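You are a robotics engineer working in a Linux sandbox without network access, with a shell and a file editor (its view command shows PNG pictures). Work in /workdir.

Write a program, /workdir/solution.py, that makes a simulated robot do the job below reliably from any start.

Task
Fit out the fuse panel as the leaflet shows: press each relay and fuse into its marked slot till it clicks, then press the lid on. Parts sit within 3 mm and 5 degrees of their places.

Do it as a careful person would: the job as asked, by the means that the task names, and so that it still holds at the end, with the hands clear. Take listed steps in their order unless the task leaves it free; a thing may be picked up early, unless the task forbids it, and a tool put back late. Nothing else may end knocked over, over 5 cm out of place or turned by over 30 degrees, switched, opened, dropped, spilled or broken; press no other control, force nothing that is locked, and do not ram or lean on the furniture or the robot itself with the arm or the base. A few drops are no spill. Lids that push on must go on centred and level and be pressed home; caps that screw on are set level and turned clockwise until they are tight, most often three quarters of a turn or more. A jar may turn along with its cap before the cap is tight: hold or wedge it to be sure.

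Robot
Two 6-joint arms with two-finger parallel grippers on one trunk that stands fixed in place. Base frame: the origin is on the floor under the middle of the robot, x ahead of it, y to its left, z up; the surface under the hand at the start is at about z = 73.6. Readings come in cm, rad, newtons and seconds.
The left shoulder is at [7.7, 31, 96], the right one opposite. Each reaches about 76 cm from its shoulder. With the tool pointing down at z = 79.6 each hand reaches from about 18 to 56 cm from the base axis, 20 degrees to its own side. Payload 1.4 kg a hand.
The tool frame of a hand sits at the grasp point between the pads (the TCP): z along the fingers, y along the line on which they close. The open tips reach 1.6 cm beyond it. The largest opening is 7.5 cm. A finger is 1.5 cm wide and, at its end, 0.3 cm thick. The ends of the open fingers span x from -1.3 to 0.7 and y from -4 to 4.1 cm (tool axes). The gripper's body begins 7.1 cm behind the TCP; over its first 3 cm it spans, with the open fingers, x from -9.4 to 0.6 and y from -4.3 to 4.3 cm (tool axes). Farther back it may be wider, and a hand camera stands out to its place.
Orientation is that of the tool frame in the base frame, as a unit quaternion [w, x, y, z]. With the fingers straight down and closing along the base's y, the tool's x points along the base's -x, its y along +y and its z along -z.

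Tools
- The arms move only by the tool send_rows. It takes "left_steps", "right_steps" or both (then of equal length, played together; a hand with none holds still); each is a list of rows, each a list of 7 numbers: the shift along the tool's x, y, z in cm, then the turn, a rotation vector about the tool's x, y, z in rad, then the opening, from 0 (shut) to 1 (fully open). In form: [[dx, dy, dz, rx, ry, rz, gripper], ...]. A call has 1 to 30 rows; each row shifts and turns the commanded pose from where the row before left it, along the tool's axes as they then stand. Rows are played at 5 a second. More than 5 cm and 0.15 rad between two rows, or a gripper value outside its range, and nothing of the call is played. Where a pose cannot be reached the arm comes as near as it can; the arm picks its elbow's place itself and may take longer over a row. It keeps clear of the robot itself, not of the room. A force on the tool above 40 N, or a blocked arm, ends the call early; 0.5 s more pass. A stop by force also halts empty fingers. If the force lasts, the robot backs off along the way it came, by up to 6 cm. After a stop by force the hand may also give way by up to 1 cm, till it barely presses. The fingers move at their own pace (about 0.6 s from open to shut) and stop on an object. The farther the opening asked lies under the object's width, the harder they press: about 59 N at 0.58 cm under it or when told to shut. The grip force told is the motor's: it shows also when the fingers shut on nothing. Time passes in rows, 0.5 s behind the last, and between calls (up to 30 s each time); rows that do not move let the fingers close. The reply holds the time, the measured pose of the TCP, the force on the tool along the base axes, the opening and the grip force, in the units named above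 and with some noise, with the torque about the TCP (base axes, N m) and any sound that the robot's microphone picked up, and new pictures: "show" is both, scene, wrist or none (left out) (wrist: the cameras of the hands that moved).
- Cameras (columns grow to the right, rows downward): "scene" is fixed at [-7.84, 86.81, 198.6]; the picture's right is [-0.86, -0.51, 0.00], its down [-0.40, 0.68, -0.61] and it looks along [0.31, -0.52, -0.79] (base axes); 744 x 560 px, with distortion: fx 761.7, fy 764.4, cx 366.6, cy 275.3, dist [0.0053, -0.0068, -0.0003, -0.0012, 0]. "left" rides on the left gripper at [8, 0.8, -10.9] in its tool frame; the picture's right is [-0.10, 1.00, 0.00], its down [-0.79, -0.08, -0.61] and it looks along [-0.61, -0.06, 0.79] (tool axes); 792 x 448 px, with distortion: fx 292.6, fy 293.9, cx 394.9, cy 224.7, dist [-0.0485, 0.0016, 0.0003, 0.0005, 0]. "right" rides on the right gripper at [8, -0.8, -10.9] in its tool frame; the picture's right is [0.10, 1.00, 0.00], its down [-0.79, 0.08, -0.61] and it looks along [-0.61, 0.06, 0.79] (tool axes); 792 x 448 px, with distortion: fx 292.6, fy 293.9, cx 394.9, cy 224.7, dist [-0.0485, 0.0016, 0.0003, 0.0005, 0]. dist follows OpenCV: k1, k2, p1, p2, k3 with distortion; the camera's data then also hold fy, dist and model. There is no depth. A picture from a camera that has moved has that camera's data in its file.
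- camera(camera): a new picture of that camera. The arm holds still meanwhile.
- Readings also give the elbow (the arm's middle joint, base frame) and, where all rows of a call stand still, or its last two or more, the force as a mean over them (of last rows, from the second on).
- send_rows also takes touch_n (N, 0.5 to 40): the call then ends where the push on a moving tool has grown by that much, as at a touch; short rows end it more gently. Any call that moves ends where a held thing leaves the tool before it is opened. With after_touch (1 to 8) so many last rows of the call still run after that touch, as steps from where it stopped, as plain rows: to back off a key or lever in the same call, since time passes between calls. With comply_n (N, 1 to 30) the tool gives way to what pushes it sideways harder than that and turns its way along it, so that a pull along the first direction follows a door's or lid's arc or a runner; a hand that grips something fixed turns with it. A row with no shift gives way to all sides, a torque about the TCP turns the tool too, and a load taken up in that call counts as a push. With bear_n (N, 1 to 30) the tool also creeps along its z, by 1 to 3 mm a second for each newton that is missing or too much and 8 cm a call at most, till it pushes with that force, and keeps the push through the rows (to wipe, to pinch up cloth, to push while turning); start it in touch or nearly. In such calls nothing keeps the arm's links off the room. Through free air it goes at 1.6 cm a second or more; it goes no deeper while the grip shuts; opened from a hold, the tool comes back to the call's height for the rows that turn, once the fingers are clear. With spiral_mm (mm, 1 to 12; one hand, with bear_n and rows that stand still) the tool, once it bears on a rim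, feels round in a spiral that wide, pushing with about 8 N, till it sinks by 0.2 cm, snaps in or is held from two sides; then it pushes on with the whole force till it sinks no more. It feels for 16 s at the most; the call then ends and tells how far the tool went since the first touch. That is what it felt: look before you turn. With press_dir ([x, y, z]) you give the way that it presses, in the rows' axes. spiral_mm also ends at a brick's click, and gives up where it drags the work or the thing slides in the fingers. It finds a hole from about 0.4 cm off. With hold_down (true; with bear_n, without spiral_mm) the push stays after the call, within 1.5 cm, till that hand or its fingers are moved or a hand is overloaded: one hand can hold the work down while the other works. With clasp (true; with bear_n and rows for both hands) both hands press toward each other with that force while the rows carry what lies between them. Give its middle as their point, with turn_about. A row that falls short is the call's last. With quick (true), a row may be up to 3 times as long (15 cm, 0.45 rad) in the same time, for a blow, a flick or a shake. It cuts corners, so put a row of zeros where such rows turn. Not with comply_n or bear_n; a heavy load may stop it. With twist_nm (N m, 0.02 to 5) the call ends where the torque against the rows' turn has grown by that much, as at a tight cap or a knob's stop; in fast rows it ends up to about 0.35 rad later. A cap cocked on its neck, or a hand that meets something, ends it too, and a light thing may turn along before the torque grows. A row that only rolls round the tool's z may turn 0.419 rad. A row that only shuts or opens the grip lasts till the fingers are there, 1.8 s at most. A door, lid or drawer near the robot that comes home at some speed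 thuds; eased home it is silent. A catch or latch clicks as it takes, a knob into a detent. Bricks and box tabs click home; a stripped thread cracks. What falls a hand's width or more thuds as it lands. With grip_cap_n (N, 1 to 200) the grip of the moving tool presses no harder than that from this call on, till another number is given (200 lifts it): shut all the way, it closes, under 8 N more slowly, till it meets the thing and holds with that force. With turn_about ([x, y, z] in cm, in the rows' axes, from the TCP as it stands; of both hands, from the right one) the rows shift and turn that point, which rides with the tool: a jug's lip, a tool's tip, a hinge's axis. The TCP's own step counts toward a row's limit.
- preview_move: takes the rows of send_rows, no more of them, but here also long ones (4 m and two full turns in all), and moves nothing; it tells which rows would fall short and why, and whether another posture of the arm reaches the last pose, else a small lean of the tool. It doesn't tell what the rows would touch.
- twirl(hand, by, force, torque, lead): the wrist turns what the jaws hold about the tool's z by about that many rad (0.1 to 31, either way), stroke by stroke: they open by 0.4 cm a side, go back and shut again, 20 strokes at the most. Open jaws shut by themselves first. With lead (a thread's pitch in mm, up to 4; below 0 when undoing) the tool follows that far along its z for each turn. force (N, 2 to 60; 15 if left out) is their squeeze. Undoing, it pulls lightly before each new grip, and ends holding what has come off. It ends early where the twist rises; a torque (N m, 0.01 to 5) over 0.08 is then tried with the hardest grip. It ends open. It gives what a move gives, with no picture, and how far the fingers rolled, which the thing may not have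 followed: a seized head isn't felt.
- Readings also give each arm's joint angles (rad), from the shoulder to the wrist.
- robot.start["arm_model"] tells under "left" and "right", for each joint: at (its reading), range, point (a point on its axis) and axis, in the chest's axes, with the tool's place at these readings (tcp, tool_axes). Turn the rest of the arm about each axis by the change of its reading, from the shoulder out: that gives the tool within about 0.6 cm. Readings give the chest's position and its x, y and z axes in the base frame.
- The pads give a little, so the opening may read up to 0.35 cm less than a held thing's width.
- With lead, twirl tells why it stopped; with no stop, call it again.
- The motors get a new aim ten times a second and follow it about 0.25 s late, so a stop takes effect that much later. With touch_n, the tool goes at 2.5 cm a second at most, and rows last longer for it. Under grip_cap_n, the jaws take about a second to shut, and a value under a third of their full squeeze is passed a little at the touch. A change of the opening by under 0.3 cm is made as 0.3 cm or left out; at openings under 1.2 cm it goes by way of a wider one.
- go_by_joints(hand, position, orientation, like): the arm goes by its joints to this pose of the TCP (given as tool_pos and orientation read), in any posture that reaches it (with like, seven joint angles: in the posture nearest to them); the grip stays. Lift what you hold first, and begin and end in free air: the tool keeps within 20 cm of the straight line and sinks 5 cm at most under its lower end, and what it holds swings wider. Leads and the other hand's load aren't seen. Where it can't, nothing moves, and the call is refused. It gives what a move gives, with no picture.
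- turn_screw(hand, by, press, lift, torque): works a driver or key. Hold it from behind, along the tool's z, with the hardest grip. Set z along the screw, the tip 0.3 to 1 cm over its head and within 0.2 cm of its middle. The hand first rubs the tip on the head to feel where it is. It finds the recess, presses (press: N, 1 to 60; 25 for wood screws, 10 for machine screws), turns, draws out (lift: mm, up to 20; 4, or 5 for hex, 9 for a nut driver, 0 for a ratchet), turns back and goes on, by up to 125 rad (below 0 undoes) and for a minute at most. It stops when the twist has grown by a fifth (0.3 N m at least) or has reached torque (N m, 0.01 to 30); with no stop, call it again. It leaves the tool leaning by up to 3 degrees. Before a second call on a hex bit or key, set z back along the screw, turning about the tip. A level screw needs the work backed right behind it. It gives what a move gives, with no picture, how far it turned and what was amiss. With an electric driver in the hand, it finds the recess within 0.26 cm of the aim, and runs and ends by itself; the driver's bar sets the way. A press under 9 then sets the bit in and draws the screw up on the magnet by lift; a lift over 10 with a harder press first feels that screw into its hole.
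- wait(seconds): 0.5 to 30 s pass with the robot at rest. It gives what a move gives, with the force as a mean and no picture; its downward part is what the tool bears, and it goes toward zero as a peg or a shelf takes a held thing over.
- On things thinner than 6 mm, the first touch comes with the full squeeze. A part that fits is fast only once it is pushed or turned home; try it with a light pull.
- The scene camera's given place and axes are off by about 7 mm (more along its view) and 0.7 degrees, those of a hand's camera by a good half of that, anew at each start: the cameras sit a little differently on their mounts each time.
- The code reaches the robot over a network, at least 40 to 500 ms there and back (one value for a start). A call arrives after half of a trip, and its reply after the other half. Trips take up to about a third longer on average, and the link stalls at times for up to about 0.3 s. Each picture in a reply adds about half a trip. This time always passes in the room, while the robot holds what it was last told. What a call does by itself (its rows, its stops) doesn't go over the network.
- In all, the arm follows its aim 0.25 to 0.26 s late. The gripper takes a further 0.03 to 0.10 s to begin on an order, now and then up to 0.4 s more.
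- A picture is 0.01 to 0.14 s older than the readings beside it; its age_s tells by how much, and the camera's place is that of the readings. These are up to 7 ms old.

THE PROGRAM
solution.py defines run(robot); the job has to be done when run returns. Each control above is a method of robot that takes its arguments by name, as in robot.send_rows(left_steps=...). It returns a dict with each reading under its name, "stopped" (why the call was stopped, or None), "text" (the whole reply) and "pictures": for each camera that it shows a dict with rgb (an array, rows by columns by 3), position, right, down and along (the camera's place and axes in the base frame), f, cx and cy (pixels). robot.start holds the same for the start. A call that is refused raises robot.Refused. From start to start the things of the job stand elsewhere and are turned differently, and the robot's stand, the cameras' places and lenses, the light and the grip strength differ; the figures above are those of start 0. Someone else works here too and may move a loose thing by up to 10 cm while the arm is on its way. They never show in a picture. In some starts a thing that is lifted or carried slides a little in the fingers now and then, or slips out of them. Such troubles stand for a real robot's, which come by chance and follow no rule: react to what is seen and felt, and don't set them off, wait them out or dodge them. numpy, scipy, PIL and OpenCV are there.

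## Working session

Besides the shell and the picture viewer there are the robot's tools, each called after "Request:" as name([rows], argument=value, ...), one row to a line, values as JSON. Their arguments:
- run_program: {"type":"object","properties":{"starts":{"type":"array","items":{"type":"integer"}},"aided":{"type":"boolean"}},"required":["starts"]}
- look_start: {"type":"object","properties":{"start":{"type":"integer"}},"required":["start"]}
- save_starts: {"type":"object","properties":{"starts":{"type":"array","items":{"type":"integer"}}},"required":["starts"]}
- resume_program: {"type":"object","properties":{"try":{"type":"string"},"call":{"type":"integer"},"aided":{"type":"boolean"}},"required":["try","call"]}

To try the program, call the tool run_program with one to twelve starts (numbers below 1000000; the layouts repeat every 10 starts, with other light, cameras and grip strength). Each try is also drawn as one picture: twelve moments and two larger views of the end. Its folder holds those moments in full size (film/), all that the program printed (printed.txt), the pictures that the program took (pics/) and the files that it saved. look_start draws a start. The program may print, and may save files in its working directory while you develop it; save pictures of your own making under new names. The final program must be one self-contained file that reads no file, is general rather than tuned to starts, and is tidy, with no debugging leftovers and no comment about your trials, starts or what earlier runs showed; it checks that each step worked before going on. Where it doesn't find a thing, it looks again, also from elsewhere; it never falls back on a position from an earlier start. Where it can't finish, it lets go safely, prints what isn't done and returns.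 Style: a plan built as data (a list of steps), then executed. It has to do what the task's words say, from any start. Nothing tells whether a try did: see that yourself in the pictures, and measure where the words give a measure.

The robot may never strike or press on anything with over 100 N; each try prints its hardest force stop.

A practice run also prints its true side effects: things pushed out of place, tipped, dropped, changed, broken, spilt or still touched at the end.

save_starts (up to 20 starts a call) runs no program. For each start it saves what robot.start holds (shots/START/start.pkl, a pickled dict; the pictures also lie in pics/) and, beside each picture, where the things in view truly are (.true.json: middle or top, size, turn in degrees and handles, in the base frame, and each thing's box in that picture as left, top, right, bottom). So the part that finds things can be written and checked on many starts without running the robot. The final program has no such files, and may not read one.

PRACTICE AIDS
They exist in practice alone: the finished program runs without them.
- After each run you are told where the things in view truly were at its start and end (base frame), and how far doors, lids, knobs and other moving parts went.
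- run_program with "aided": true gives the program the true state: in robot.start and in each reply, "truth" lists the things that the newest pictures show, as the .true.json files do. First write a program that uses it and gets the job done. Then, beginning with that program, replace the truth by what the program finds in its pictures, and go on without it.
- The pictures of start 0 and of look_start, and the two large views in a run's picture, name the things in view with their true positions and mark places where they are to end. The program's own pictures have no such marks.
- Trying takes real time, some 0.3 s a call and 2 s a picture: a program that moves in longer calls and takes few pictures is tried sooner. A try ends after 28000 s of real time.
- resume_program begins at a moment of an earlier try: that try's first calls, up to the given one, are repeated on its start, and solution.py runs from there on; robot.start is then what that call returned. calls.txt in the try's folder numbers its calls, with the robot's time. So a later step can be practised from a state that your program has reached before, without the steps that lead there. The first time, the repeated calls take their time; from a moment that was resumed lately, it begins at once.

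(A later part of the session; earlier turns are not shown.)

```bash
cd /workdir && cat src/80_moving.py src/82_looking.py src/84_finding.py
```

```text
# ---------------------------------------------------------------- moving about

BENCH_UNDER_CHEST = 22.0


class Mover:
    """Takes the hands from place to place, clear of everything known."""

    def __init__(self, robot):
        self.robot = robot
        chest = frame(np.transpose(robot.start["chest axes"]), robot.start["chest position"])
        self.arms = [Arm(robot, name, chest) for name in ("left", "right")]
        self.random = np.random.default_rng(0)
        hands = [apply(arm.pose, CORNERS * 12) for arm in self.arms]
        self.bench = Bench(chest[2, 3] - BENCH_UNDER_CHEST, chest, hands)
        self.parking = {arm: self.drawn_in(arm, arm.joints[0]) for arm in self.arms}

    def drawn_in(self, arm, swing):
        place = arm.kin.base * [1, 1, 0] + 19 * heading(swing) + (self.bench.level + 28) * UP
        return arm.kin.solve(frame(tool_axes(swing, 0.0), place))

    def choose_parking(self):
        """An idle arm waits as far out to its side as there is room."""
        obstacles = self.bench.without()
        for arm, swing in product(self.arms, np.arange(-0.3, 1.2, 0.15)):
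            posture = self.drawn_in(arm, swing * np.sign(arm.kin.base[1]))
            centres, radii = arm.balls(posture, FULL_OPENING)
            if (obstacles.distance(centres) - radii).min() > 2:
                self.parking[arm] = posture

    def partner(self, arm):
        return self.arms[arm is self.arms[0]]

    def partner_balls(self, arm, parked=True):
        other = self.partner(arm)
        posture = self.parking[other] if parked else other.posture
        centres, radii = other.balls(posture, other.opening)
        hand = apply(other.kin.forward(posture), [[0, 0, -2], [-4.4, 0, -8], [7, 0, -11.5]])
        return np.vstack([hand, centres[radii > 3.5]]), np.append([6, 7.5, 4], radii[radii > 3.5]) + 2

    def park(self, arm):
        if np.abs(arm.posture - self.parking[arm]).max() > 0.1:
            self.travel(arm, self.parking[arm], alone=False)

    def route(self, arm, goal, obstacles):
        """Postures that lead to the goal: up, across by way of a free posture, and down."""
        kin, start = arm.kin, arm.posture
        other = self.partner_balls(arm, parked=False)
        ends = kin.forward(np.array([start, goal]))
        lifted = kin.solve(raised(ends[:, None], np.array([0, 3, 6, 10, 15, 22])))
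        first, last = np.repeat(lifted[0], 6, axis=0), np.tile(lifted[1], (6, 1))
        best = (np.inf, np.inf, None)
        for spread in (0, 0.15, 0.15, 0.3, 0.3, 0.3, 0.3, 0.5, 0.5, 0.5, 0.5, 0.5, 0.7, 0.7, 0.7, 0.7):
            middle = (first + last) / 2 + spread * self.random.normal(size=first.shape)
            inner = [kin.within(posture, 0.12) for posture in (first, middle, last)]
            corners = np.array(np.broadcast_arrays(start, *inner, goal))
            way = np.vstack([np.linspace(a, b, n) for a, b, n in zip(corners, corners[1:], (6, 16, 16, 6))])
            tool = kin.forward(way)
            centres, radii = arm.balls(way, arm.width)
            room = np.minimum(obstacles.clearance(arm, way, max(arm.width, arm.opening), other),
                              (centres[..., 2] - radii).min(axis=-1) - self.bench.level)
            cost = np.abs(np.diff(corners, axis=0) * [1.5, 1.5, 1, 1, 1, 0.7]).max(axis=-1).sum(axis=0)
            if arm.load:
                load = apply(tool @ arm.hold, arm.load.shape.points)
                gaps = [obstacles.distance(load), obstacles.trunk_distance(load), load[..., 2] - self.bench.level]
                room = np.minimum(room, np.min(gaps, axis=(0, -1)))
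                cost += 3 * (look_up(self.bench.inland, tool[..., :3, 3]) < 6).mean(axis=0)
            moved = [length(centres - centres[end]).min(axis=-1) for end in (0, -1)]
            wanted = np.minimum(np.minimum(room[0] + 0.25 * moved[0], room[-1] + 0.25 * moved[1]) - 0.2, 2.5)
            lack = np.maximum(wanted - room, 0).max(axis=0)
            cost += 4 * lack + 20 * np.maximum(np.minimum(wanted, 0.8) - room, 0).max(axis=0)
            choice = cost.argmin()
            if cost[choice] < best[0]:
                best = cost[choice], lack[choice], corners[1:, choice]
            if best[1] < 0.3:
                break
        if best[1] > 2:
            raise Setback(f"the {arm.name} arm has no free way")
        return best[2]

    def travel(self, arm, goal, beside=None, alone=True, **options):
        if alone:
            self.park(self.partner(arm))
        postures = self.route(arm, goal, self.bench.without(arm.load, beside))
        arm.follow(arm.reading_at(postures), **options)
# ---------------------------------------------------------------- looking

SIGHTING_NOISE = np.array([0.04, 0.04, 0.06, 0.0016, 0.0016, 0.0016])
PANEL_MARKS = grid(np.linspace(-5.5, 5.5, 5), np.linspace(-10, 10, 7), [0])


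class Observer(Mover):
    """Finds the things on the bench, and learns the arms' errors from pictures of the panel."""

    def __init__(self, robot):
        super().__init__(robot)
        self.views = [arm.look() for arm in self.arms]
        self.open_view = dict(zip(self.arms, self.views))
        self.layout = LEAFLET
        self.marks = PanelPrint(self.layout)
        self.panel = None

    def look_from(self, arm, posture, alone=True):
        arm.opening = FULL_OPENING
        self.travel(arm, posture, alone=alone, still=1, show="wrist")
        return arm.look()

    def find_panel(self):
        for lean, yaws in ((0.7, (-0.7, 0.0, 0.7)), (0.35, (1.1, 0.35, -0.35, -1.1)), (0.9, (-0.9, -0.2, 0.2, 0.9))):
            for arm, yaw in product(self.arms, yaws):
                pose = frame(tool_axes(yaw, lean))
                wrist = arm.kin.base + 24 * heading(arm.kin.rest[0]) + 24 * UP
                posture = arm.kin.solve(shifted(pose, wrist - apply(pose, arm.kin.wrist)))
                if arm.kin.margin(posture) > 0.05 and abs(yaw - posture[0]) < 1.3:
                    self.views.append(self.look_from(arm, posture, alone=False))
            if self.spot_panel():
                return self.take_in([], 70)
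        raise Setback("the panel is not in sight")

    def spot_panel(self):
        for offset in (0, 3, -3, 6, -6):
            guesses = [(score, pose, view) for view in self.views
                       for score, pose in self.marks.find(view, self.bench.level + PANEL_HEIGHT + offset)]
            for _, pose, view in sorted(guesses, key=lambda guess: -guess[0])[:4]:
                if self.sight(view, pose, 12):
                    self.panel = Thing("panel", PANEL, pose)
                    self.bench.things.append(self.panel)
                    self.calibrate()
                    return True
        return False

    def sight(self, view, pose, reach):
        """Measures the panel's pose in the view's camera, if enough of it shows within reach pixels of the guess."""
        local, view.sighting = inverse(view.pose) @ pose, None
        if sample(view.clear, view.pixels(apply(local, PANEL_MARKS))).mean() > 0.6:
            local = self.marks.search(view, local, reach) if reach else local
            local, share, information = self.marks.align(view, local, view.clear)
            if share > 0.7 and (not reach or sample(view.clear, view.pixels(apply(local, PANEL_MARKS))).mean() > 0.84):
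                spread = np.linalg.inv(information + 1e-3 * np.eye(6)) + np.diag(SIGHTING_NOISE ** 2)
                view.sighting = local, np.linalg.inv(np.linalg.cholesky(spread))
        return view.sighting is not None

    def take_in(self, views, reach):
        """Adds views to the calibration and the chart. Sightings that disagree with the rest are made again."""
        self.views += views
        for view in self.views:
            if not view.sighting:
                self.sight(view, self.panel.pose, reach)
        self.calibrate()
        for view in self.views:
            if not view.sighting or length((view.pose @ view.sighting[0])[:3, 3] - self.panel.place) > 0.5:
                self.sight(view, self.panel.pose, 0)
        self.calibrate()
        self.bench.chart(self.views)

    def calibrate(self):
        """Finds the arms' errors and the panel's pose that agree best with all sightings."""
        groups = []
        for arm in self.arms:
            seen = [(view.joints, view.trail, *view.sighting) for view in self.views if view.arm is arm and view.sighting]
            groups.append([np.array(column) for column in zip(*seen)])

        def misfit(values):
            terms = [values[4:]]
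            for arm, group, errors in zip(self.arms, groups, USUAL_ERRORS + values[4:].reshape(2, -1) * ERROR_SPREAD):
                if group:
                    joints, trail, local, weight = group
                    off = difference(level_pose(values[3], values[:3]), arm.camera(joints, trail, errors) @ local)
                    off = (weight @ off[..., None])[..., 0]
                    terms.append((off / (1 + (off ** 2).sum(axis=1, keepdims=True) / 25) ** 0.4).ravel())
            return np.concatenate(terms)

        first = np.concatenate([self.panel.place, rotvec(self.panel.pose)[2:],
                                *((arm.errors - USUAL_ERRORS) / ERROR_SPREAD for arm in self.arms)])
        values = least_squares(misfit, first, x_scale="jac", max_nfev=40).x
        self.panel.pose = level_pose(values[3], values[:3])
        self.bench.level = values[2] - PANEL_HEIGHT
        for arm, errors in zip(self.arms, USUAL_ERRORS + values[4:].reshape(2, -1) * ERROR_SPREAD):
            arm.adopt(errors)
        for view in self.views:
            view.correct()

    def vantages(self, arm, heights, count=5000):
        """Postures of all sorts that keep the hand well clear, at the given heights over the bench."""
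        draw = self.random.uniform
        swing = draw(-2.1, 2.1, count)
        place = arm.kin.base * [1, 1, 0] + draw(10, 62, (count, 1)) * heading(swing)
        pose = frame(tool_axes(swing + draw(-1.9, 1.9, count), draw(-0.8, 1.0, count)), place)
        pose = raised(pose @ frame(rot(np.outer(draw(-0.25, 0.25, count), [1, 0, 0]))), self.bench.level + draw(*heights, count))
        postures = arm.kin.solve(pose)
        postures = postures[arm.kin.margin(postures) > 0.16]
        return postures[self.bench.without().clearance(arm, postures, FULL_OPENING, self.partner_balls(arm)) > 3.5]

    def visibility(self, arm, postures, points):
        """How many pixels a level square cm at each point would get, and how steeply it would be seen."""
        view, cameras = self.open_view[arm], arm.kin.forward(postures) @ arm.mount
        local = apply(inverse(cameras), points)
        shown = sample(cv2.erode(view.clear, np.ones((15, 15)), borderValue=0), view.pixels(local)) * (local[..., 2] > 8)
        rays = cameras[:, None, :3, 3] - points
        plate = apply(self.bench.chest, PLATE_CENTRE) + PLATE_HALF * UP
        crossing = points + rays * (plate[2] - points[:, 2:]) / rays[..., 2:]
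        shown = shown * np.any(np.abs(crossing - plate)[..., :2] > PLATE_HALF[:2], axis=-1)
        steep = rays[..., 2] / length(rays)
        return shown * steep * (view.lens[0, 0] / length(rays)) ** 2, steep

    def visit(self, stops):
        """Takes a picture at each (arm, posture), always going on to the nearest."""
        stops, views = list(stops), []
        while stops:
            last = views[-1].arm if views else None
            ways = [np.abs(posture - arm.posture).max() + 9 * (arm is not last) for arm, posture in stops]
            arm, posture = stops.pop(int(np.argmin(ways)))
            try:
                views.append(self.look_from(arm, posture))
            except Setback:
                continue
        return views

    def scan(self, points, count, heights=(20, 36)):
        """Pictures that together show the points from above and from different sides."""
        stops, worth, eyes = [], [], []
        for arm in self.arms:
            postures = self.vantages(arm, heights)[:500]
            if len(postures):
                density, steep = self.visibility(arm, postures, points)
                stops += [(arm, posture) for posture in postures]
                worth.append(np.sqrt(np.minimum(density / 120, 1)) * steep)
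                eyes.append(apply(arm.kin.forward(postures), arm.mount[:3, 3]))
        if not stops:
            raise Setback("there is no room to look around")
        worth, eyes, need, chosen = np.vstack(worth), np.vstack(eyes), np.ones(len(points)), []
        for _ in range(count):
            best = np.argmax(worth ** 2 @ need)
            chosen.append(stops[best])
            need *= 1 - 0.85 * worth[best] ** 2
            worth *= np.minimum(length(eyes - eyes[best]) / 14, 1)[:, None]
        return self.visit(chosen)

    def bench_points(self):
        points = apply(self.panel.pose, grid(np.arange(-32, 25, 4), np.arange(-60, 61, 4), [-PANEL_HEIGHT]))
        return points[look_up(self.bench.top, points)]

    def survey(self):
        self.take_in(self.scan(self.bench_points(), 9), 40)
        self.choose_parking()

    def learn_errors(self):
        """Looks at the panel from those postures that tell the most about each arm."""
        stops = []
        for arm in self.arms:
            postures = self.vantages(arm, (9, 26), 20000)
            density = self.visibility(arm, postures, apply(self.panel.pose, PANEL_MARKS))[0]
            worth = np.minimum(density.mean(axis=1) / 130, 1) * ((density > 0).mean(axis=1) > 0.8)
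            order = np.argsort(-worth)[:300]
            postures, worth = postures[order], worth[order]
            seen = [inverse(arm.camera(postures, 0, arm.errors + errors)) @ self.panel.pose
                    for errors in np.vstack([0 * ERROR_SPREAD, 0.01 * np.diag(ERROR_SPREAD)])]
            slopes = np.stack([difference(seen[0], other) * 100 / SIGHTING_NOISE for other in seen[1:]], axis=-1)
            gains = np.swapaxes(slopes, 1, 2) @ slopes * worth[:, None, None] ** 3
            known = np.eye(len(ERROR_SPREAD))
            for _ in range(9):
                best = np.linalg.slogdet(known + gains)[1].argmax()
                known = known + gains[best]
                gains[best] = 0
                stops.append((arm, postures[best]))
        self.take_in(self.visit(stops), 40)
# ---------------------------------------------------------------- finding things

GOOD_MATCH = 0.4


def best_views(views, place, count=5):
    def worth(view):
        ray = view.pose[:3, 3] - place
        shown = sample(view.clear, view.project(place + CORNERS * [2, 2, 1])).mean()
        return shown ** 3 * ray[2] ** 2 / length(ray) ** 4

    return [view for view in sorted(views, key=worth, reverse=True)[:count] if worth(view) > 0]


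@dataclass
class Match:
    """How well the colour fits, how well everything does, and how clear it is which way the blades point."""

    colour: float
    overall: float
    clarity: float
    pose: np.ndarray


class Finder(Observer):
    """Keeps track of where the loose things are."""

    def spot(self, thing, views, area, rest):
        """The best match for the thing, resting in that way, within an area of the bench."""
        shape = thing.shape
        half = np.abs(rest[:3, :3]) @ shape.half
        score, centre, yaw = best_rectangle(self.bench.overlay(views, thing.kind, rest[2, 3] + half[2]) * area, half[:2])
        ground = level_pose(yaw, [*centre, self.bench.level])
        views = best_views(views, (ground @ rest)[:3, 3])
        turns = level_pose(np.arange(0, 4, 1 if shape is RELAY else 2) * np.pi / 2) @ rest
        evidence = 0.1 * (length(rotvec(inverse(thing.pose) @ ground @ turns)) < np.pi / 4)
        steps, shares = [np.zeros(6)], [0.05]
        for view in views:
            pose, share = snap(view, shape.body, ground @ rest, level_spread(rest))
            steps.append(difference(ground, pose @ inverse(rest)) * [1, 1, 0, 0, 0, 1])
            shares.append(share)
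            evidence += [share * blade_evidence(view, shape, pose @ inverse(rest) @ turn) for turn in turns]
        pose = nudge(ground, np.average(steps, axis=0, weights=np.square(shares))) @ turns[evidence.argmax()]
        agreement = sum(snap(view, shape.body, pose, level_spread(pose, 0, 0), 0.2)[1] for view in views) / max(len(views), 1)
        second, first = np.sort(evidence)[-2:] / (sum(shares) + 0.5)
        return Match(score, score + agreement + first, first - second, pose)

    def vacant(self, thing):
        """Where on the bench no other known thing is."""
        others = self.bench.heights([other for other in self.bench.things if other not in (thing, self.panel)])
        small = thing.shape in (FUSE, RELAY)
        return (self.bench.inland > 0) & (others + small * self.bench.fixed == 0) & (self.bench.heights([self.panel]) < 2)

    def take_stock(self):
        stock = [("stand", shape) for shape in STANDS] + [("lid", LID)]
        stock += [(kind, FUSE) for row in self.layout[1:] for kind in row] + [(kind, RELAY) for kind in self.layout[0]]
        self.bench.things = [self.panel]
        for kind, shape in stock:
            thing = Thing(kind, shape, self.panel.pose)
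            for wider in (False, True):
                if wider:
                    self.survey()
                match = self.spot(thing, self.views, self.vacant(thing), shape.rests[0])
                if match.colour > GOOD_MATCH:
                    thing.pose, thing.lost = match.pose, shape in (FUSE, RELAY) and match.clarity < 0.08
                    self.bench.things.append(thing)
                    break
            if shape is LID:
                self.bench.chart(self.views)
        pale = [thing for thing in self.bench.things if thing.kind in ("FAN", "MAIN")]
        for thing, kind in zip(sorted(pale, key=self.whiteness), sorted(thing.kind for thing in pale)):
            thing.kind = kind
        self.views = []

    def whiteness(self, thing):
        top = thing.place + grid([-0.6, 0, 0.6], [-0.6, 0, 0.6], [1.4])
        colours = [np.median(sample(view.rgb, view.project(top)), axis=0) / view.brightness
                   for view in best_views(self.views, thing.place)]
        return np.median([green * ((red + 0.1) / (blue + 0.1)) ** 4 for red, green, blue in colours])

    def hidden(self, thing, view):
        """The share of the thing's grip that other things hide in the view."""
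        middle, half = thing.shape.grip
        rays = np.linspace(apply(thing.pose, middle + 0.8 * CORNERS * half), view.pose[:3, 3], 60)
        heights = look_up(self.bench.heights([other for other in self.bench.things if other is not thing]), rays)
        return np.any(rays[..., 2] < self.bench.level + heights, axis=0).mean()

    def refine(self, thing, view, reach):
        """Corrects the thing's pose from a close picture; tells whether the picture agrees with it."""
        if self.hidden(thing, view) > 0.3:
            return True
        spread = level_spread(thing.pose, 0.5, 0.03) if thing.shape is LID else level_spread(thing.pose)
        pose, share = snap(view, thing.shape.grip, thing.pose, spread, reach)
        agrees = share > (0.2 if thing.shape is LID else 0.33)
        if agrees:
            turn = rot(rotvec(pose @ inverse(thing.pose)) * UP)
            thing.pose = frame(turn @ thing.pose[:3, :3], [*pose[:2, 3], thing.place[2]])
        return agrees

    def confirm(self, thing, view):
        if not self.refine(thing, view, 0.8) and not thing.vouched:
            thing.lost = True
            raise Setback(f"the {thing.kind} is not where it was")
        thing.vouched = False

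    def search(self, thing):
        """Looks for a thing round its last place, then all over the bench."""
        around = thing.place * [1, 1, 0] + grid(np.arange(-12, 13, 3), np.arange(-12, 13, 3), [self.bench.level])
        near = fill_hull(blank_map(), cells(around + length(thing.shape.half) * np.sign(around - thing.place)), 1) > 0
        views = []
        for points, count, area in ((around, 3, near), (self.bench_points(), 8, self.bench.top)):
            views += self.scan(points, count, (12, 30))
            area = area & self.vacant(thing)
            matches = [self.spot(thing, views, area, rest) for rest in thing.shape.rests]
            match = max(matches, key=lambda match: match.overall + 0.15 * (match is matches[thing.rest]))
            if match.colour > GOOD_MATCH + 0.1:
                thing.vouched = length(match.pose[:3, 3] - thing.place) < 0.7
                thing.pose, thing.lost = match.pose, False
                return
        raise Setback(f"the {thing.kind} is not in sight")
```

```bash
cd /workdir && cat src/86_planning.py src/90_handling.py
```

```text
# ---------------------------------------------------------------- planning

HOVER = 5.0
FINGER_ROOM = 1.4
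TIP_CORNERS = np.array([[0.7, 0, 1.6], [-0.8, 0, 1.6]])
HALF_TURNS = level_pose(np.array([0, np.pi]))


def grasps(shape):
    """The tool poses, in the thing's frame, by which it may be held."""
    pitches = np.radians([12, 24, 34, 43, 53, 65, 78, 90, 102, 115, 127, 137])
    pitches = [*-pitches[:3], 0, *pitches[:6]] if shape is LID else [*-pitches, 0, *pitches]
    yaw, pitch = grid(np.arange(0, 4, 2 if shape is FUSE else 1) * np.pi / 2, pitches).T
    axes = tool_axes(yaw, pitch)
    if shape is FUSE:
        tips = heading(yaw) * (np.sign(pitch) * (0.4 - 0.75 * np.abs(np.cos(pitch))))[:, None]
        return frame(axes, tips - axes @ TIP_CORNERS.mean(axis=0))
    return frame(axes, shape.grip[0] - axes[..., 2] * [1, 1, 1.4 if shape is LID else 1])


def grip_width(shape, grasp=frame()):
    return 2 * shape.grip[1] @ np.abs(grasp[:3, 1])


@dataclass
class Move:
    """The arm takes the thing by that tool pose in its frame, and brings it to the goal pose."""

    cost: float
    action: str = ""
    thing: Thing = None
    arm: Arm = None
    grasp: np.ndarray = None
    goal: np.ndarray = None


class Planner(Finder):
    """Chooses how to take a thing, and where to put it down on its way."""

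    def __init__(self, robot):
        super().__init__(robot)
        self.failed = {arm: [] for arm in self.arms}

    def effort(self, tools, obstacles, opening, hover=HOVER):
        """How awkward the tool poses are for each arm (last axis); infinite where they cannot be taken."""
        costs = np.full((len(tools), 2), np.inf)
        for side, arm in enumerate(self.arms):
            postures = arm.kin.solve(raised(tools[:, None], np.array([0, hover])))
            margins, other = arm.kin.margin(postures).min(axis=1), self.partner_balls(arm)
            reached = np.flatnonzero(margins > 0.05)
            for first in range(0, len(reached), 500):
                some = reached[first:first + 500]
                centres, radii = arm.balls(postures[some, 0], opening)
                above = (centres[..., 2] - radii - 0.5 * (radii > 1.5)).min(axis=1) > self.bench.level - 0.1
                room = obstacles.clearance(arm, postures[some], opening, other).min(axis=1)
                cost = 0.08 / margins[some] + 0.3 / np.maximum(room + 0.25, 0.01)
                cost += sum(2 * np.exp(-length(postures[some, 0] - bad) ** 2 / 0.05) for bad in self.failed[arm])
                costs[some, side] = np.where(above & (room > -0.1), cost, np.inf)
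        return costs

    def grasp_effort(self, shape, poses, obstacles, room=FINGER_ROOM):
        """The effort for each pose of the thing, each grasp and each arm."""
        holds = grasps(shape)
        up = poses[:, None, 2:3, :3] @ holds[:, :3, :3]
        pose, grasp = np.nonzero((np.abs(up[..., 0, 1]) < 0.1) & (up[..., 0, 2] < -0.4) & (up[..., 0, 0] < 0.7))
        costs = np.full((len(poses), len(holds), 2), np.inf, np.float32)
        costs[pose, grasp] = self.effort(poses[pose] @ holds[grasp], obstacles, grip_width(shape) + room)
        return costs

    def stops(self, shape, obstacles, count=22):
        """Poses in which a thing can be put down with room to spare, spread over the reach of the arms."""
        radius = length(shape.points).max()
        spots = grid(np.arange(-10, 70, 2), np.arange(-90, 90, 2), [self.bench.level])
        reach = np.min([length((spots - arm.kin.base)[:, :2]) for arm in self.arms], axis=0)
        free = np.minimum(obstacles.flat[..., 0], self.bench.inland - 4 * (shape is not LID))
        room = look_up(free, spots) - min(radius, 8)
        spots, room = (values[(room > 2) & (reach < 51 + radius)] for values in (spots, room))
        chosen, apart = [], np.full(len(spots), 99.0)
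        for _ in range(min(count, len(spots))):
            chosen.append(np.argmax(apart * np.minimum(room, 6)))
            apart = np.minimum(apart, length(spots - spots[chosen[-1]]))
        spot, turn, rest = grid(range(len(chosen)), range(16), range(len(shape.rests))).astype(int).T
        poses = level_pose((turn + spot / count) * np.pi / 8, spots[chosen][spot]) @ shape.rests[rest]
        return poses[look_up(free, apply(poses, shape.points)).min(axis=-1) > 1.5]

    def may_be_tilted(self, thing, obstacles):
        points = apply(thing.pose, thing.shape.points)
        return look_up(obstacles.flat, points)[:, 0].min() < 0.3 or points[:, 2].min() > self.bench.level + 0.5

    def outlook(self, thing, seat, obstacles, regrasps=True):
        """The goals for the held thing, the two seats first, and the effort to go by each goal, grasp and arm."""
        shape, seats = thing.shape, seat @ HALF_TURNS
        fitting = 2 * self.grasp_effort(shape, seats, obstacles, 0.3)
        if not regrasps:
            return seats, fitting
        stops, to_go = self.stops(shape, obstacles), fitting.min(axis=0)
        handling = self.grasp_effort(shape, stops, obstacles)
        detour = 1.5 + 0.004 * (length(stops[:, :3, 3] - thing.place) + length((stops - seat)[:, :3, 3]))
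        for _ in range(4):
            by_stop = handling + ((handling + to_go).min(axis=(1, 2)) + detour)[:, None, None]
            to_go = np.minimum(to_go, by_stop.min(axis=0, initial=np.inf))
        return np.concatenate([seats, stops]), np.concatenate([fitting, by_stop])

    def plan_carry(self, thing, seat, direct=True):
        """The first move on the easiest way to the seat, over any number of regrasps."""
        obstacles = self.bench.without(thing)
        taking = self.grasp_effort(thing.shape, thing.pose[None], obstacles)[0]
        if np.isinf(taking.min()):
            return Move(np.inf)
        tilted = self.may_be_tilted(thing, obstacles)
        for regrasps in (False, True):
            goals, efforts = self.outlook(thing, seat, obstacles, regrasps)
            totals = taking + efforts + 3 * (tilted & (goals[:, 2, :3] @ thing.pose[2, :3] < 0.9))[:, None, None]
            totals[:2] += 9 * tilted if direct else np.inf
            if totals.min() < 2.5:
                break
        goal, grasp, side = np.unravel_index(totals.argmin(), totals.shape)
        return Move(totals.min(), "fit" if goal < 2 else "carry", thing, self.arms[side], grasps(thing.shape)[grasp], goals[goal])

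    def plan_put_down(self, arm):
        """Where the held thing is best put: back in its place, or else near it."""
        thing, obstacles = arm.load, self.bench.without(arm.load)
        stops = np.concatenate([thing.pose[None], self.stops(thing.shape, obstacles)])
        costs = self.effort(stops @ inverse(arm.hold), obstacles, arm.width + FINGER_ROOM)[:, self.arms.index(arm)]
        costs[0] += 9 * self.may_be_tilted(thing, obstacles)
        return stops[np.argmin(costs + 0.02 * length(difference(thing.pose, stops) * [1, 1, 1, 10, 10, 10]))]

    def way_home(self, thing, obstacles):
        """A chart of how far the thing has to be dragged, round the others, to be within easy reach."""
        points = MAP_ORIGIN + 2 * CELL * np.stack(np.meshgrid(*(np.arange(size // 2) for size in MAP_SIZE)), axis=-1)
        reach = np.min([length(points - arm.kin.base[:2]) for arm in self.arms], axis=0)
        room, inland = obstacles.flat[::2, ::2, 0], self.bench.inland[::2, ::2]
        toll = (0.5 + 1.5 * (room < 2) + 6 * (room < 1.2) + 9 * (inland == 0) + np.clip(reach - 66, 0, 9) / 6).astype(np.float32)
        way = np.where((reach < 50) & (room > 4) & (inland > 12), 0, 999).astype(np.float32)
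        for step in range(120):
            kernel = cv2.getStructuringElement(cv2.MORPH_CROSS if step % 2 else cv2.MORPH_RECT, (3, 3))
            way = np.minimum(way, cv2.erode(way, kernel) + toll * (1 if step % 2 else 1.4))
        return cv2.resize(way, MAP_SIZE)

    def touches(self, thing, arm):
        """Tool poses in which the fingertips rest on the thing's top, and that place."""
        inset = np.maximum(thing.shape.half - 2.5, 0)
        top = apply(thing.pose, np.clip(apply(inverse(thing.pose), arm.kin.base), -inset, inset))
        top[2] = apply(thing.pose, thing.shape.corners[0])[:, 2].max()
        yaws = np.arange(0, 2 * np.pi, 0.13)
        yaw, lean, roll = np.vstack([grid(yaws, np.arange(-0.6, 1.15, 0.1), [0]),
                                     grid(yaws, np.arange(0.5, 1.35, 0.1), [-1.9, -1.2, -0.6, 0.6, 1.2, 1.9])]).T
        axes = tool_axes(yaw, lean) @ rot(np.outer(roll, UP))
        tips = np.swapaxes(axes @ TIP_CORNERS.T, 1, 2)
        lowest = np.average(tips, axis=1, weights=np.broadcast_to(np.exp(-10 * tips[..., 2:]), tips.shape))
        outward = unit((top - arm.kin.base) * [1, 1, 0])
        return frame(axes, top - lowest + 0.3 * np.abs(axes[:, 2, 1:2]) * UP + 0.15 * outward), top

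    def slides(self, thing, top, obstacles, to_go):
        """The free ways to slide the thing about a point of its top, as steps, and how much is left to do after each."""
        turns = [0] if thing.shape is LID else [0, -0.45, 0.45, -0.9, 0.9]
        distance, direction, turn = grid([1, 2.5, 4.5, 7, 10, 14], np.arange(24) * np.pi / 12, turns).T
        shares = np.linspace(0, 1, 13)[:, None]
        slides = level_pose(shares * turn, top + (shares * distance)[..., None] * heading(direction)) @ frame(origin=-top)
        room = look_up(np.minimum(obstacles.flat[..., 0], self.bench.inland), apply(slides @ thing.pose, thing.shape.points))
        crowding = np.maximum(0.5 - room, 0).sum(axis=-1)
        free = crowding.max(axis=0) <= crowding[0] + 0.5
        slides, ends, way = slides[:, free], slides[-1, free] @ thing.pose, self.way_home(thing, obstacles)
        gain = look_up(way, thing.place) - look_up(way, ends[:, :3, 3])
        after = (2 * self.grasp_effort(thing.shape, ends, obstacles) + 0.3 * to_go).min(axis=(1, 2))
        after = np.minimum(after, np.where(gain > 1, 9, np.inf))
        return slides, after - 0.1 * np.minimum(gain, 30) + (0.03 * distance + np.abs(turn))[free]

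    def plan_drag(self, thing, seat):
        """The fingertips bear on the thing behind its middle, so that it does not tip, and slide it nearer."""
        obstacles, best = self.bench.without(thing), Move(np.inf)
        to_go = self.outlook(thing, seat, obstacles)[1].min(axis=0)
        for side, arm in enumerate(self.arms):
            tools, top = self.touches(thing, arm)
            tools = tools[np.isfinite(self.effort(raised(tools, 0.4), self.bench.without(), 0.9, 3)[:, side])]
            if not len(tools) or np.isinf(to_go.min()):
                continue
            slides, after = self.slides(thing, top, obstacles, to_go)
            pulls = unit(apply(slides[-1], top) - top)
            behind = 0.5 * pulls * np.minimum(1 / np.abs(pulls @ thing.pose[:3, :3] / thing.shape.half).max(axis=1, keepdims=True), 1.6)
            behind *= 1.35 if thing.shape is RELAY else 1
            starting = self.effort(tools, obstacles, 0.9, 3)[:, side] + np.abs(tools[:, 2, 1]) + self.random.uniform(0, 1, len(tools))
            for tool in tools[np.argsort(starting)[:25]]:
                usable = np.flatnonzero(np.isfinite(after) & ((slides[-1, :, 0, 1] == 0) | (abs(tool[2, 1]) < 0.1)))
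                usable = usable[np.argsort(after[usable])[:60]]
                ways = slides[::6, usable] @ shifted(tool, -behind[usable])
                efforts = self.effort(ways.reshape(-1, 4, 4), obstacles, 0.9, 3)[:, side].reshape(3, -1)
                costs = 5 + abs(tool[2, 1]) + after[usable] + 2 * efforts.mean(axis=0)
                if costs.min(initial=np.inf) < best.cost:
                    choice = costs.argmin()
                    best = Move(costs[choice], "drag", thing, arm, inverse(thing.pose) @ ways[0, choice], slides[-1, usable[choice]] @ thing.pose)
        return best
# ---------------------------------------------------------------- handling


class Handler(Planner):
    """Picks things up, puts them down and drags them."""

    def approach(self, move, opening, hover):
        arm, thing = move.arm, move.thing
        arm.opening = opening
        self.travel(arm, arm.kin.solve(raised(thing.pose @ move.grasp, hover)), still=1, show="wrist")
        self.confirm(thing, arm.look())

    def settle(self, arm, pose, tolerance, tries=3):
        """Corrects the tool's place till it is within the tolerance along each of its axes."""
        for _ in range(tries):
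            if np.all(np.abs(difference(pose, arm.pose)[:3]) < tolerance):
                break
            arm.slide(pose, 0.3)

    def rise(self, arm, height=HOVER):
        heights = np.linspace(height, 1, 5)
        reached = arm.kin.margin(arm.kin.solve(raised(arm.pose, heights))) > 0.02
        arm.slide(raised(arm.pose, heights[reached.argmax()]))

    def pick(self, move):
        arm, thing, shape = move.arm, move.thing, move.thing.shape
        self.approach(move, grip_width(shape) + FINGER_ROOM, HOVER)
        arm.slide(raised(thing.pose @ move.grasp, 1.4), still=1, show="wrist")
        self.refine(thing, arm.look(), 0.45)
        self.settle(arm, thing.pose @ move.grasp, [0.17, 0.25, 0.2])
        off, thing.lost = difference(thing.pose @ move.grasp, arm.pose), True
        if length(off[:3]) > 0.6:
            raise Setback(f"something keeps the fingers from the {thing.kind}")
        arm.set_opening(0, show="wrist")
        if not -0.4 < arm.width - grip_width(shape, move.grasp) < 0.08:
            raise Setback(f"the fingers missed the {thing.kind}")
        view, hold = arm.look(), inverse(nudge(move.grasp, off * [1, 0, 1, 0, 1, 0]))
        in_sight = self.hidden(thing, view) == 0
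        if in_sight and shape is not LID:
            pose, _ = snap(view, shape.grip, view.tool @ hold, level_spread(thing.pose, 0.15, 0.01), 0.3, held=True)
            hold = inverse(view.tool) @ pose
        arm.load, arm.hold, arm.imprint, thing.lost = thing, hold, Imprint(view, shape, hold), False
        self.rise(arm)
        if not in_sight:
            arm.imprint = Imprint(arm.look(), shape, hold)

    def bring(self, arm, pose, hover):
        """Carries the held thing to over that pose. Gives the view from there, and whether the thing has slid."""
        self.travel(arm, arm.kin.solve(raised(pose @ inverse(arm.hold), hover)), still=1, show="wrist")
        if abs(arm.width - arm.imprint.width) > 0.4:
            raise Setback(f"the {arm.load.kind} has slipped")
        view = arm.look()
        slide = arm.imprint.slide(view)
        if slide is not None:
            arm.hold = slide @ arm.hold
            arm.imprint = Imprint(view, arm.load.shape, arm.hold)
        return view, slide is not None

    def let_go(self, arm, room=FINGER_ROOM):
        arm.load = None
        arm.set_opening(arm.width + room)
        self.rise(arm)

    def put_down(self, arm, pose):
        thing = arm.load
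        self.bring(arm, pose, 3)
        tool = pose @ inverse(arm.hold)
        arm.slide(raised(tool, 0.4))
        arm.ramp((arm.pushing(tool, -1.5 * UP, arm.hold[:3, 3]), 4))
        thing.pose = shifted(pose, ((arm.pose @ arm.hold)[:3, 3] - pose[:3, 3]) * [1, 1, 0])
        self.let_go(arm)

    def carry(self, move):
        self.pick(move)
        self.put_down(move.arm, move.goal)

    def drag(self, move):
        """Goes slowly, as joints that trail their commands would lift the tips."""
        arm, thing = move.arm, move.thing
        self.approach(move, 1.2 if abs((thing.pose @ move.grasp)[2, 1]) < 0.1 else 0.0, 3)
        step, shares = difference(thing.pose, move.goal), np.linspace(0, 1, 41)
        turns = np.abs(np.diff(arm.kin.solve(nudge(thing.pose, np.outer(shares, step)) @ move.grasp), axis=0)).max(axis=1)
        rows = np.append(0, np.cumsum(np.maximum(turns / 0.018, length(step[:3]) / 20)))
        shares = np.interp([0, 0, 0.3, *np.arange(1, rows[-1] + 1)], rows, shares)
        tools, bearing = nudge(thing.pose, np.outer(shares, step)) @ move.grasp, 8 if thing.shape is LID else 4
        self.settle(arm, raised(tools[0], 0.4), 0.2)
        arm.ramp((arm.pushing(tools[0], -0.7 * bearing * UP), 4))
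        arm.stroke(tools, bearing * (0.3 * unit(move.goal[:3, 3] - thing.place) - UP))
        arm.ramp((arm.pushing(arm.pose_under(-bearing * UP), -2 * UP), 2))
        thing.pose = shifted(move.goal, (arm.pose - tools[-1])[:3, 3] * [1, 1, 0])
        self.rise(arm, 3.5)
        thing.lost = thing.shape is LID
        if not thing.lost:
            arm.set_opening(FULL_OPENING - 2, show="wrist")
            self.confirm(thing, arm.look())
```

```bash
cd /workdir && cat src/94_fitting.py src/99_run.py src/zz_dev.py build.py
```

```text
# ---------------------------------------------------------------- fitting

BEATS = np.arange(25)
ZIGZAG = np.transpose([0.36 * np.sin(BEATS * np.pi / 12), 0.24 * np.sin(BEATS * np.pi / 3) * np.minimum(1, (25 - BEATS) / 6)])
STIR = np.sqrt(np.sin(np.pi * BEATS / 24.001))[:, None] * heading(1.05 * BEATS)[:, :2]
# Each push: its force, how far the part is rocked, and how high above its seat the part may be after it.
PUSHES = [(8, 0, 1.05), (13, 0, 0.95), (18, 0, 0.85), (23, 0, 0.8), (27, 0, 0.7), (25, 0.06, 0.7), (25, -0.06, 0.7), (32, 0, 0)]


class Fitter(Handler):
    """Presses parts into their slots and the lid onto the panel."""

    def seen_seat(self, arm, view, seat):
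        """The seat as the hand's own camera places it."""
        clear = view.clear.copy()
        boxes = [apply(thing.pose, thing.shape.corners[0] * 1.1) for thing in self.bench.things if thing.fitted]
        for box in (*boxes, *apply(view.tool @ arm.hold, arm.load.shape.corners + 0.1 * CORNERS)):
            fill_hull(clear, view.project(box), 0)
        local, share, information = self.marks.align(view, inverse(view.pose) @ self.panel.pose, clear)
        prior = np.diag(np.array([0.3, 0.3, 0.2, 0.005, 0.005, 0.005]) ** -2)
        off = np.linalg.solve(information + prior, information @ difference(self.panel.pose, view.pose @ local))
        if share < 0.5 or length(off[:3]) > 1.2:
            return seat
        return nudge(self.panel.pose, off) @ inverse(self.panel.pose) @ seat

    def rub(self, arm, seat, shifts):
        """Slides the held thing about on the mouth of its seat. Gives the seat as it lies if the thing has caught in it."""
        point = apply(arm.hold, arm.load.shape.points[:, 2].min() * UP)
        mouth = raised(seat, SEAT_DEPTH) @ inverse(arm.hold)
        self.settle(arm, raised(mouth, 0.4), [0.2, 0.1, 0.2], 2)
        arm.stroke(shifted(mouth, shifts @ seat[:3, :2].T), -2.5 * UP, point)
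        return shifted(seat, (apply(arm.pose_under(-2.5 * UP, point), point) - apply(mouth, point)) * [1, 1, 0])

    def bear_down(self, arm, seat, force):
        """Pushes the held thing toward the seat; gives how far it still is above it."""
        point = arm.hold[:3, 3]
        arm.ramp((arm.pushing(raised(seat, 0.6 * (force > 6)) @ inverse(arm.hold), -force * UP, point), 3))
        return apply(arm.pose_under(-force * UP, point), point)[2] - seat[2, 3]

    def press_home(self, arm, seat):
        """Feels for the way in, then pushes harder and harder, as long as the thing sinks, till it clicks."""
        lid = arm.load.shape is LID
        for shifts in (0.5 * STIR, 0.8 * STIR, 1.1 * STIR) if lid else (ZIGZAG, 0.35 * STIR, -1.5 * ZIGZAG):
            found = self.rub(arm, seat, shifts)
            for force, tilt, highest in PUSHES:
                place = nudge(found, np.append([0, 0, 0], (0 if lid else tilt) * arm.hold[1, :3]))
                height = self.bear_down(arm, place, force)
                if arm.clicked or not -0.9 < height < (0.7 if lid else highest):
                    break
            self.bear_down(arm, place, 4)
            if arm.clicked:
                self.bear_down(arm, place, 0.5)
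                return
        self.doubt(arm)
        raise Setback(f"the {arm.load.kind} does not click home")

    def doubt(self, arm):
        """A thing that twice would not go in may be the wrong way round: a relay by a quarter turn."""
        thing = arm.load
        thing.doubts += 1
        if thing.doubts > 1 and thing.shape is RELAY:
            thing.pose, arm.hold = thing.pose @ level_pose(np.pi / 2), arm.hold @ level_pose(np.pi / 2)
        thing.lost = thing.doubts % 2 == 1

    def fit(self, move):
        """A thing that has slid in the fingers would sit askew, so it is put down to be taken afresh."""
        arm, thing, seat = move.arm, move.thing, move.goal
        self.pick(move)
        view, has_slid = self.bring(arm, seat, HOVER)
        if has_slid:
            return self.put_down(arm, self.plan_put_down(arm))
        arm.clicked = False
        try:
            self.press_home(arm, seat if thing.shape is LID else self.seen_seat(arm, view, seat))
        finally:
            if arm.clicked:
                thing.pose, thing.fitted = seat, True
                self.let_go(arm, 0.6)
                thing.fitted = arm.clicked
# ---------------------------------------------------------------- the job

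ATTEMPTS = 20


class Worker(Fitter):
    """Does the steps of the job, planning anew after each move and each setback."""

    def __init__(self, robot):
        super().__init__(robot)
        self.upset = False

    def loose(self, kind=None):
        return [thing for thing in self.bench.things if thing.shape in (FUSE, RELAY, LID)
                and not thing.fitted and kind in (None, thing.kind)]

    def recover(self):
        """Gets the hands empty and off the work."""
        for arm in self.arms:
            thing = arm.load
            if arm.adrift:
                arm.anchor()
            if thing and arm.width < 0.5:
                thing.pose = shifted(thing.pose, (arm.pose[:3, 3] - thing.place) * [1, 1, 0])
                thing.lost, arm.load = True, None
            if arm.load:
                self.rise(arm)
                self.put_down(arm, self.plan_put_down(arm))
            elif arm.pose[2, 3] < self.bench.level + 9:
                self.let_go(arm, FINGER_ROOM * (arm.opening < arm.width - 0.3))
        self.upset = any(arm.adrift for arm in self.arms)

    def persist(self, next_move):
        """Makes move after move, till there is no next one."""
        reason, self.failed = "it took too many moves", {arm: [] for arm in self.arms}
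        for _ in range(ATTEMPTS):
            try:
                if self.upset:
                    self.recover()
                self.find_lost()
                move = next_move()
                if move is None:
                    return
                if np.isinf(move.cost):
                    reason = "it is out of sight or reach"
                    break
                self.make(move)
            except Setback as setback:
                self.upset, reason = True, setback
        raise Setback(reason)

    def make(self, move):
        """Makes the move. The posture in which it fails is shunned from then on."""
        start = move.thing.pose
        try:
            getattr(self, move.action)(move)
        except Setback:
            self.failed[move.arm].append(move.arm.kin.solve((move.goal if move.arm.load else start) @ move.grasp))
            raise

    def find_lost(self):
        for thing in self.loose():
            if thing.lost:
                self.search(thing)

    def seat(self, row, column):
        return self.panel.pose @ frame(origin=slot_centre(row, column) + (FUSE if row else RELAY).half * UP)

    def gather(self):
        """Brings in the parts that could not be grasped where they lie once the panel is full."""
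        full = Thing("parts", Shape(((0, 0, 1), (6, 10.5, 1.6))), self.panel.pose)

        def next_move():
            self.bench.things.append(full)
            awkward = [thing for thing in self.loose() if thing.shape is not LID
                       and np.isinf(self.grasp_effort(thing.shape, thing.pose[None], self.bench.without(thing)).min())]
            self.bench.things.remove(full)
            for thing in sorted(awkward, key=lambda thing: min(length(thing.place - arm.kin.base) for arm in self.arms)):
                seat = self.seat(thing.shape is FUSE, 2)
                move = self.plan_carry(thing, seat, direct=False)
                move = move if np.isfinite(move.cost) else self.plan_drag(thing, seat)
                if np.isfinite(move.cost):
                    return move
            return None

        self.persist(next_move)

    def install(self, kind, seat):
        things = self.loose(kind)

        def next_move():
            if any(thing.fitted for thing in things):
                return None
            moves = [self.plan_carry(thing, seat) for thing in things]
            if all(np.isinf(move.cost) for move in moves):
                moves = [self.plan_drag(thing, seat) for thing in things]
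            return min(moves, key=lambda move: move.cost, default=Move(np.inf))

        self.persist(next_move)

    def fill_slot(self, row, column):
        self.install(self.layout[row][column], self.seat(row, column))

    def close_lid(self):
        self.install("lid", raised(self.panel.pose, LID.half[2] - SEAT_DEPTH))

    def withdraw(self):
        for arm in self.arms:
            self.park(arm)


PLAN = [
    ("find the panel", Worker.find_panel),
    ("look over the bench", Worker.survey),
    ("learn the arms' errors", Worker.learn_errors),
    ("find the parts", Worker.take_stock),
    ("bring the parts within reach", Worker.gather),
    *((f"fit {LEAFLET[row][column]} into slot {column + 1} of row {row + 1}", Worker.fill_slot, row, column)
      for row, column in np.ndindex(3, 5)),
    ("press the lid on", Worker.close_lid),
    ("take the hands away", Worker.withdraw),
]


def run(robot):
    worker = Worker(robot)
    for title, step, *arguments in PLAN:
        try:
            step(worker, *arguments)
        except Setback as setback:
            print(f"Not done: {title} ({setback}).")
# ---- DEV
cv2.setNumThreads(1)
import pickle, time, traceback, functools, os, glob, io
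np.set_printoptions(precision=2, suppress=True, linewidth=220)
LOGF = open('log.txt', 'w')
CALLS = []; VIEWS = []; MOVES = []; W = None; TRUTH = {}; QUIET = []; SETBACKS = []
DEG = np.array([1, 1, 1, 57.3, 57.3, 57.3])
def log(*a): print(f'[{len(CALLS)} {CALLS[-1][1].get("clock", 0) if CALLS else 0:.0f}s]', *a, file=LOGF, flush=True)
class Spy:
    def __init__(s, robot): s.r = robot; s.start = robot.start; s.Refused = robot.Refused
    def send_rows(s, **kw): return s.note(kw, s.r.send_rows(**kw))
    def go_by_joints(s, **kw): return s.note(kw, s.r.go_by_joints(**kw))
    def note(s, kw, r):
        CALLS.append((kw, {k: v for k, v in r.items() if k not in ('pictures', 'text')}))
        extra = [l for l in r['text'].split('\n') if not l.startswith(('left_', 'right_', 'chest', 'clock', 'left joints', 'right joints', 'stops so far'))]
        if r['stopped'] or extra: log('  !!', r['stopped'], extra)
        if os.path.exists('/workdir/STOP') or r['clock'] > s.start['clock'] + float(OPT.get('cap', 2400)) or len(SETBACKS) > int(OPT.get('setbacks', 20)): raise KeyboardInterrupt
        return r
    def __getattr__(s, n): return getattr(s.r, n)
def hook(cls, name, pre=False):
    def deco(f):
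        old = globals()[name] if cls is None else getattr(cls, name)
        def safe(*a, **k):
            try: f(*a, **k)
            except Exception: log('hook', traceback.format_exc())
        @functools.wraps(old)
        def new(*a, **k):
            if pre: safe(*a, **k)
            r = old(*a, **k)
            if not pre: safe(r, *a, **k)
            return r
        if cls is None: globals()[name] = new
        else: setattr(cls, name, new)
    return deco
after = hook
def before(cls, name): return hook(cls, name, True)
SHAPES = [PANEL, FUSE, RELAY, LID, *STANDS]
def lean_of(T): return round(np.degrees(np.arctan2(-T[2, 0], -T[2, 2])))
def true_near(p):
    T = [t for t in CALLS[-1][1].get('truth', []) if t['name'] in ('relay', 'maxi fuse', 'fuse panel lid')]
    t = min(T, key=lambda t: length(np.array(t['centre']) - p), default=None)
    return t and (t['centre'], t['yaw'], t['tilt'])
@after(View, '__init__')
def _(r, v, picture, arm):
    v.call = len(CALLS)
    v.rec = dict(call=v.call, arm=arm.name, trail=v.trail, width=v.width, errors=arm.errors.copy(), load=arm.load and arm.load.kind, hold=arm.hold, snaps=[],
                 things=W and [(t.kind, SHAPES.index(t.shape), t.pose, t.fitted) for t in W.bench.things])
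    VIEWS.append(v.rec)
@after(None, 'snap')
def _(r, view, shape, guess, spread, reach=.45, held=False):
    if not W.views and not QUIET:
        view.rec['snaps'].append((next(i for i, s in enumerate(SHAPES) if any((b == shape).all() for b in s.boxes)), guess, spread, reach, held, *r))
        log('    snap', view.call, 'held' * held, difference(guess, r[0]) * DEG, f'{r[1]:.2f}')
@after(Arm, 'play')
def _(r, arm, commands, **k): MOVES.append((len(CALLS), arm.name, np.array(commands), arm.joints))
@after(Observer, 'take_in')
def _(r, s, *a):
    off = np.array([difference(s.panel.pose, v.pose @ v.sighting[0]) for v in s.views if v.sighting]) * DEG
    log('calib', [sum(v.arm is a and bool(v.sighting) for v in s.views) for a in s.arms], s.panel.place, np.degrees(rotvec(s.panel.pose)[2:]), 'rms', np.sqrt((off ** 2).mean(0)))
@after(Finder, 'spot')
def _(r, s, t, *a, **k):
    QUIET.clear(); log('  spot', t.kind, np.array([r.colour, r.overall, r.clarity]), r.pose[:3, 3], Thing('', t.shape, r.pose).rest)
@before(Finder, 'spot')
def _(*a): QUIET.append(1)
@before(Worker, 'make')
def _(s, m):
    if m.thing: log('MOVE', m.action, m.thing.kind, m.arm.name, f'{m.cost:.1f}', 'lean', lean_of(m.thing.pose @ m.grasp), lean_of(m.goal @ m.grasp), 'X' * int(abs(m.grasp[1, 1]) < .5), m.thing.place, m.goal[:3, 3], 'rest', m.thing.rest)
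@after(Handler, 'settle')
def _(r, s, arm, pose, *a): log('    settled', difference(pose, arm.pose) * DEG)
@after(Handler, 'pick')
def _(r, s, m): log('  picked', m.arm.width, difference(inverse(m.grasp), m.arm.hold) * DEG)
@after(Fitter, 'seen_seat')
def _(r, s, arm, view, seat): log('  seat', difference(seat, r) * DEG)
@after(Fitter, 'rub')
def _(r, s, arm, seat, sh): log('  rub', difference(seat, r)[:2], true_near(seat[:3, 3]))
@after(Fitter, 'bear_down')
def _(r, s, arm, seat, force): log('  bear', force, f'{r:.2f}', difference(seat, arm.pose @ arm.hold) * DEG, arm.reply[arm.name + '_wrist_force'], true_near(seat[:3, 3]))
@after(Imprint, 'slide')
def _(r, s, view):
    view.rec['imprint'] = s.pivot
    if r is not None: log('  SLID', apply(r, s.pivot) - s.pivot, np.degrees(rotvec(r))[1:2])
@after(Setback, '__init__')
def _(r, e, *a): log('SETBACK', *a); SETBACKS.append(a)
NAMED = dict(PANEL=PANEL, FUSE=FUSE, RELAY=RELAY, LID=LID, S0=STANDS[0], S1=STANDS[1], **{k: v for k, v in globals().items() if isinstance(v, type) and v.__module__ == Arm.__module__})
class Saver(pickle.Pickler):
    def persistent_id(s, o):
        if isinstance(o, Spy): return 'robot'
        if isinstance(o, PanelPrint): return 'marks'
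        if isinstance(o, (type, Shape)): return next((k for k, v in NAMED.items() if v is o), None)
class Loader(pickle.Unpickler):
    def persistent_load(s, k): return PanelPrint(LEAFLET) if k == 'marks' else NAMED[k]
def dump(robot): pickle.dump(dict(start=robot.start, calls=CALLS, views=VIEWS, moves=MOVES), open('log.pkl', 'wb'))
def run(robot):
    global W
    t = time.time(); NAMED['robot'] = spy = Spy(robot); first = 0
    cache = f"/workdir/cache/{os.getcwd().split('start')[-1]}.pkl"
    try:
        if OPT.get('state') or (OPT.get('cache') and os.path.exists(cache)):
            first, W = Loader(open(OPT.get('state') or cache, 'rb')).load()
            if not OPT.get('state'):
                for a in W.arms: a.joints = a.command = a.nominal.rest; a.take(robot.start); a.opening = FULL_OPENING
        else: W = Worker(spy)
        if 1:
          for i, (title, step, *arguments) in enumerate(PLAN):
            if i >= max(first, 4) and 'experiment' in globals(): experiment(W); break
            if i < first or ('steps' in OPT and i >= 4 and i not in eval(OPT['steps'])): continue
            if i >= 4:
                Saver(open(f'state{i}_{len(CALLS)}.pkl', 'wb')).dump((i, W)); dump(robot)
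            log('STEP', i, title)
            try: getattr(W, step.__name__)(*arguments)
            except Setback as e: log('NOT DONE', title, e); print('NOT DONE', title, e)
            if i == 3: Saver(open(cache, 'wb')).dump((4, W))
    except BaseException: log(traceback.format_exc()); print(traceback.format_exc()[-400:])
    log('END real', round(time.time() - t), 'cpu', round(time.process_time()), 'MB', __import__('resource').getrusage(0).ru_maxrss >> 10)
    dump(robot)
import sys,glob
files=[f for f in sorted(glob.glob('/workdir/src/[0-9]*.py'))]+[a for a in sys.argv[1:] if a.endswith('.py')]
parts=[open(f).read().strip('\n') for f in files]
if 'dev' in sys.argv: parts+=['OPT = '+repr(dict(a.split('=') for a in sys.argv if '=' in a)),open('/workdir/src/zz_dev.py').read()]
s='\n\n\n'.join(parts)+'\n'
compile(s,'solution.py','exec'); open('/workdir/solution.py','w').write(s); print(len(s.splitlines()),'lines')
```

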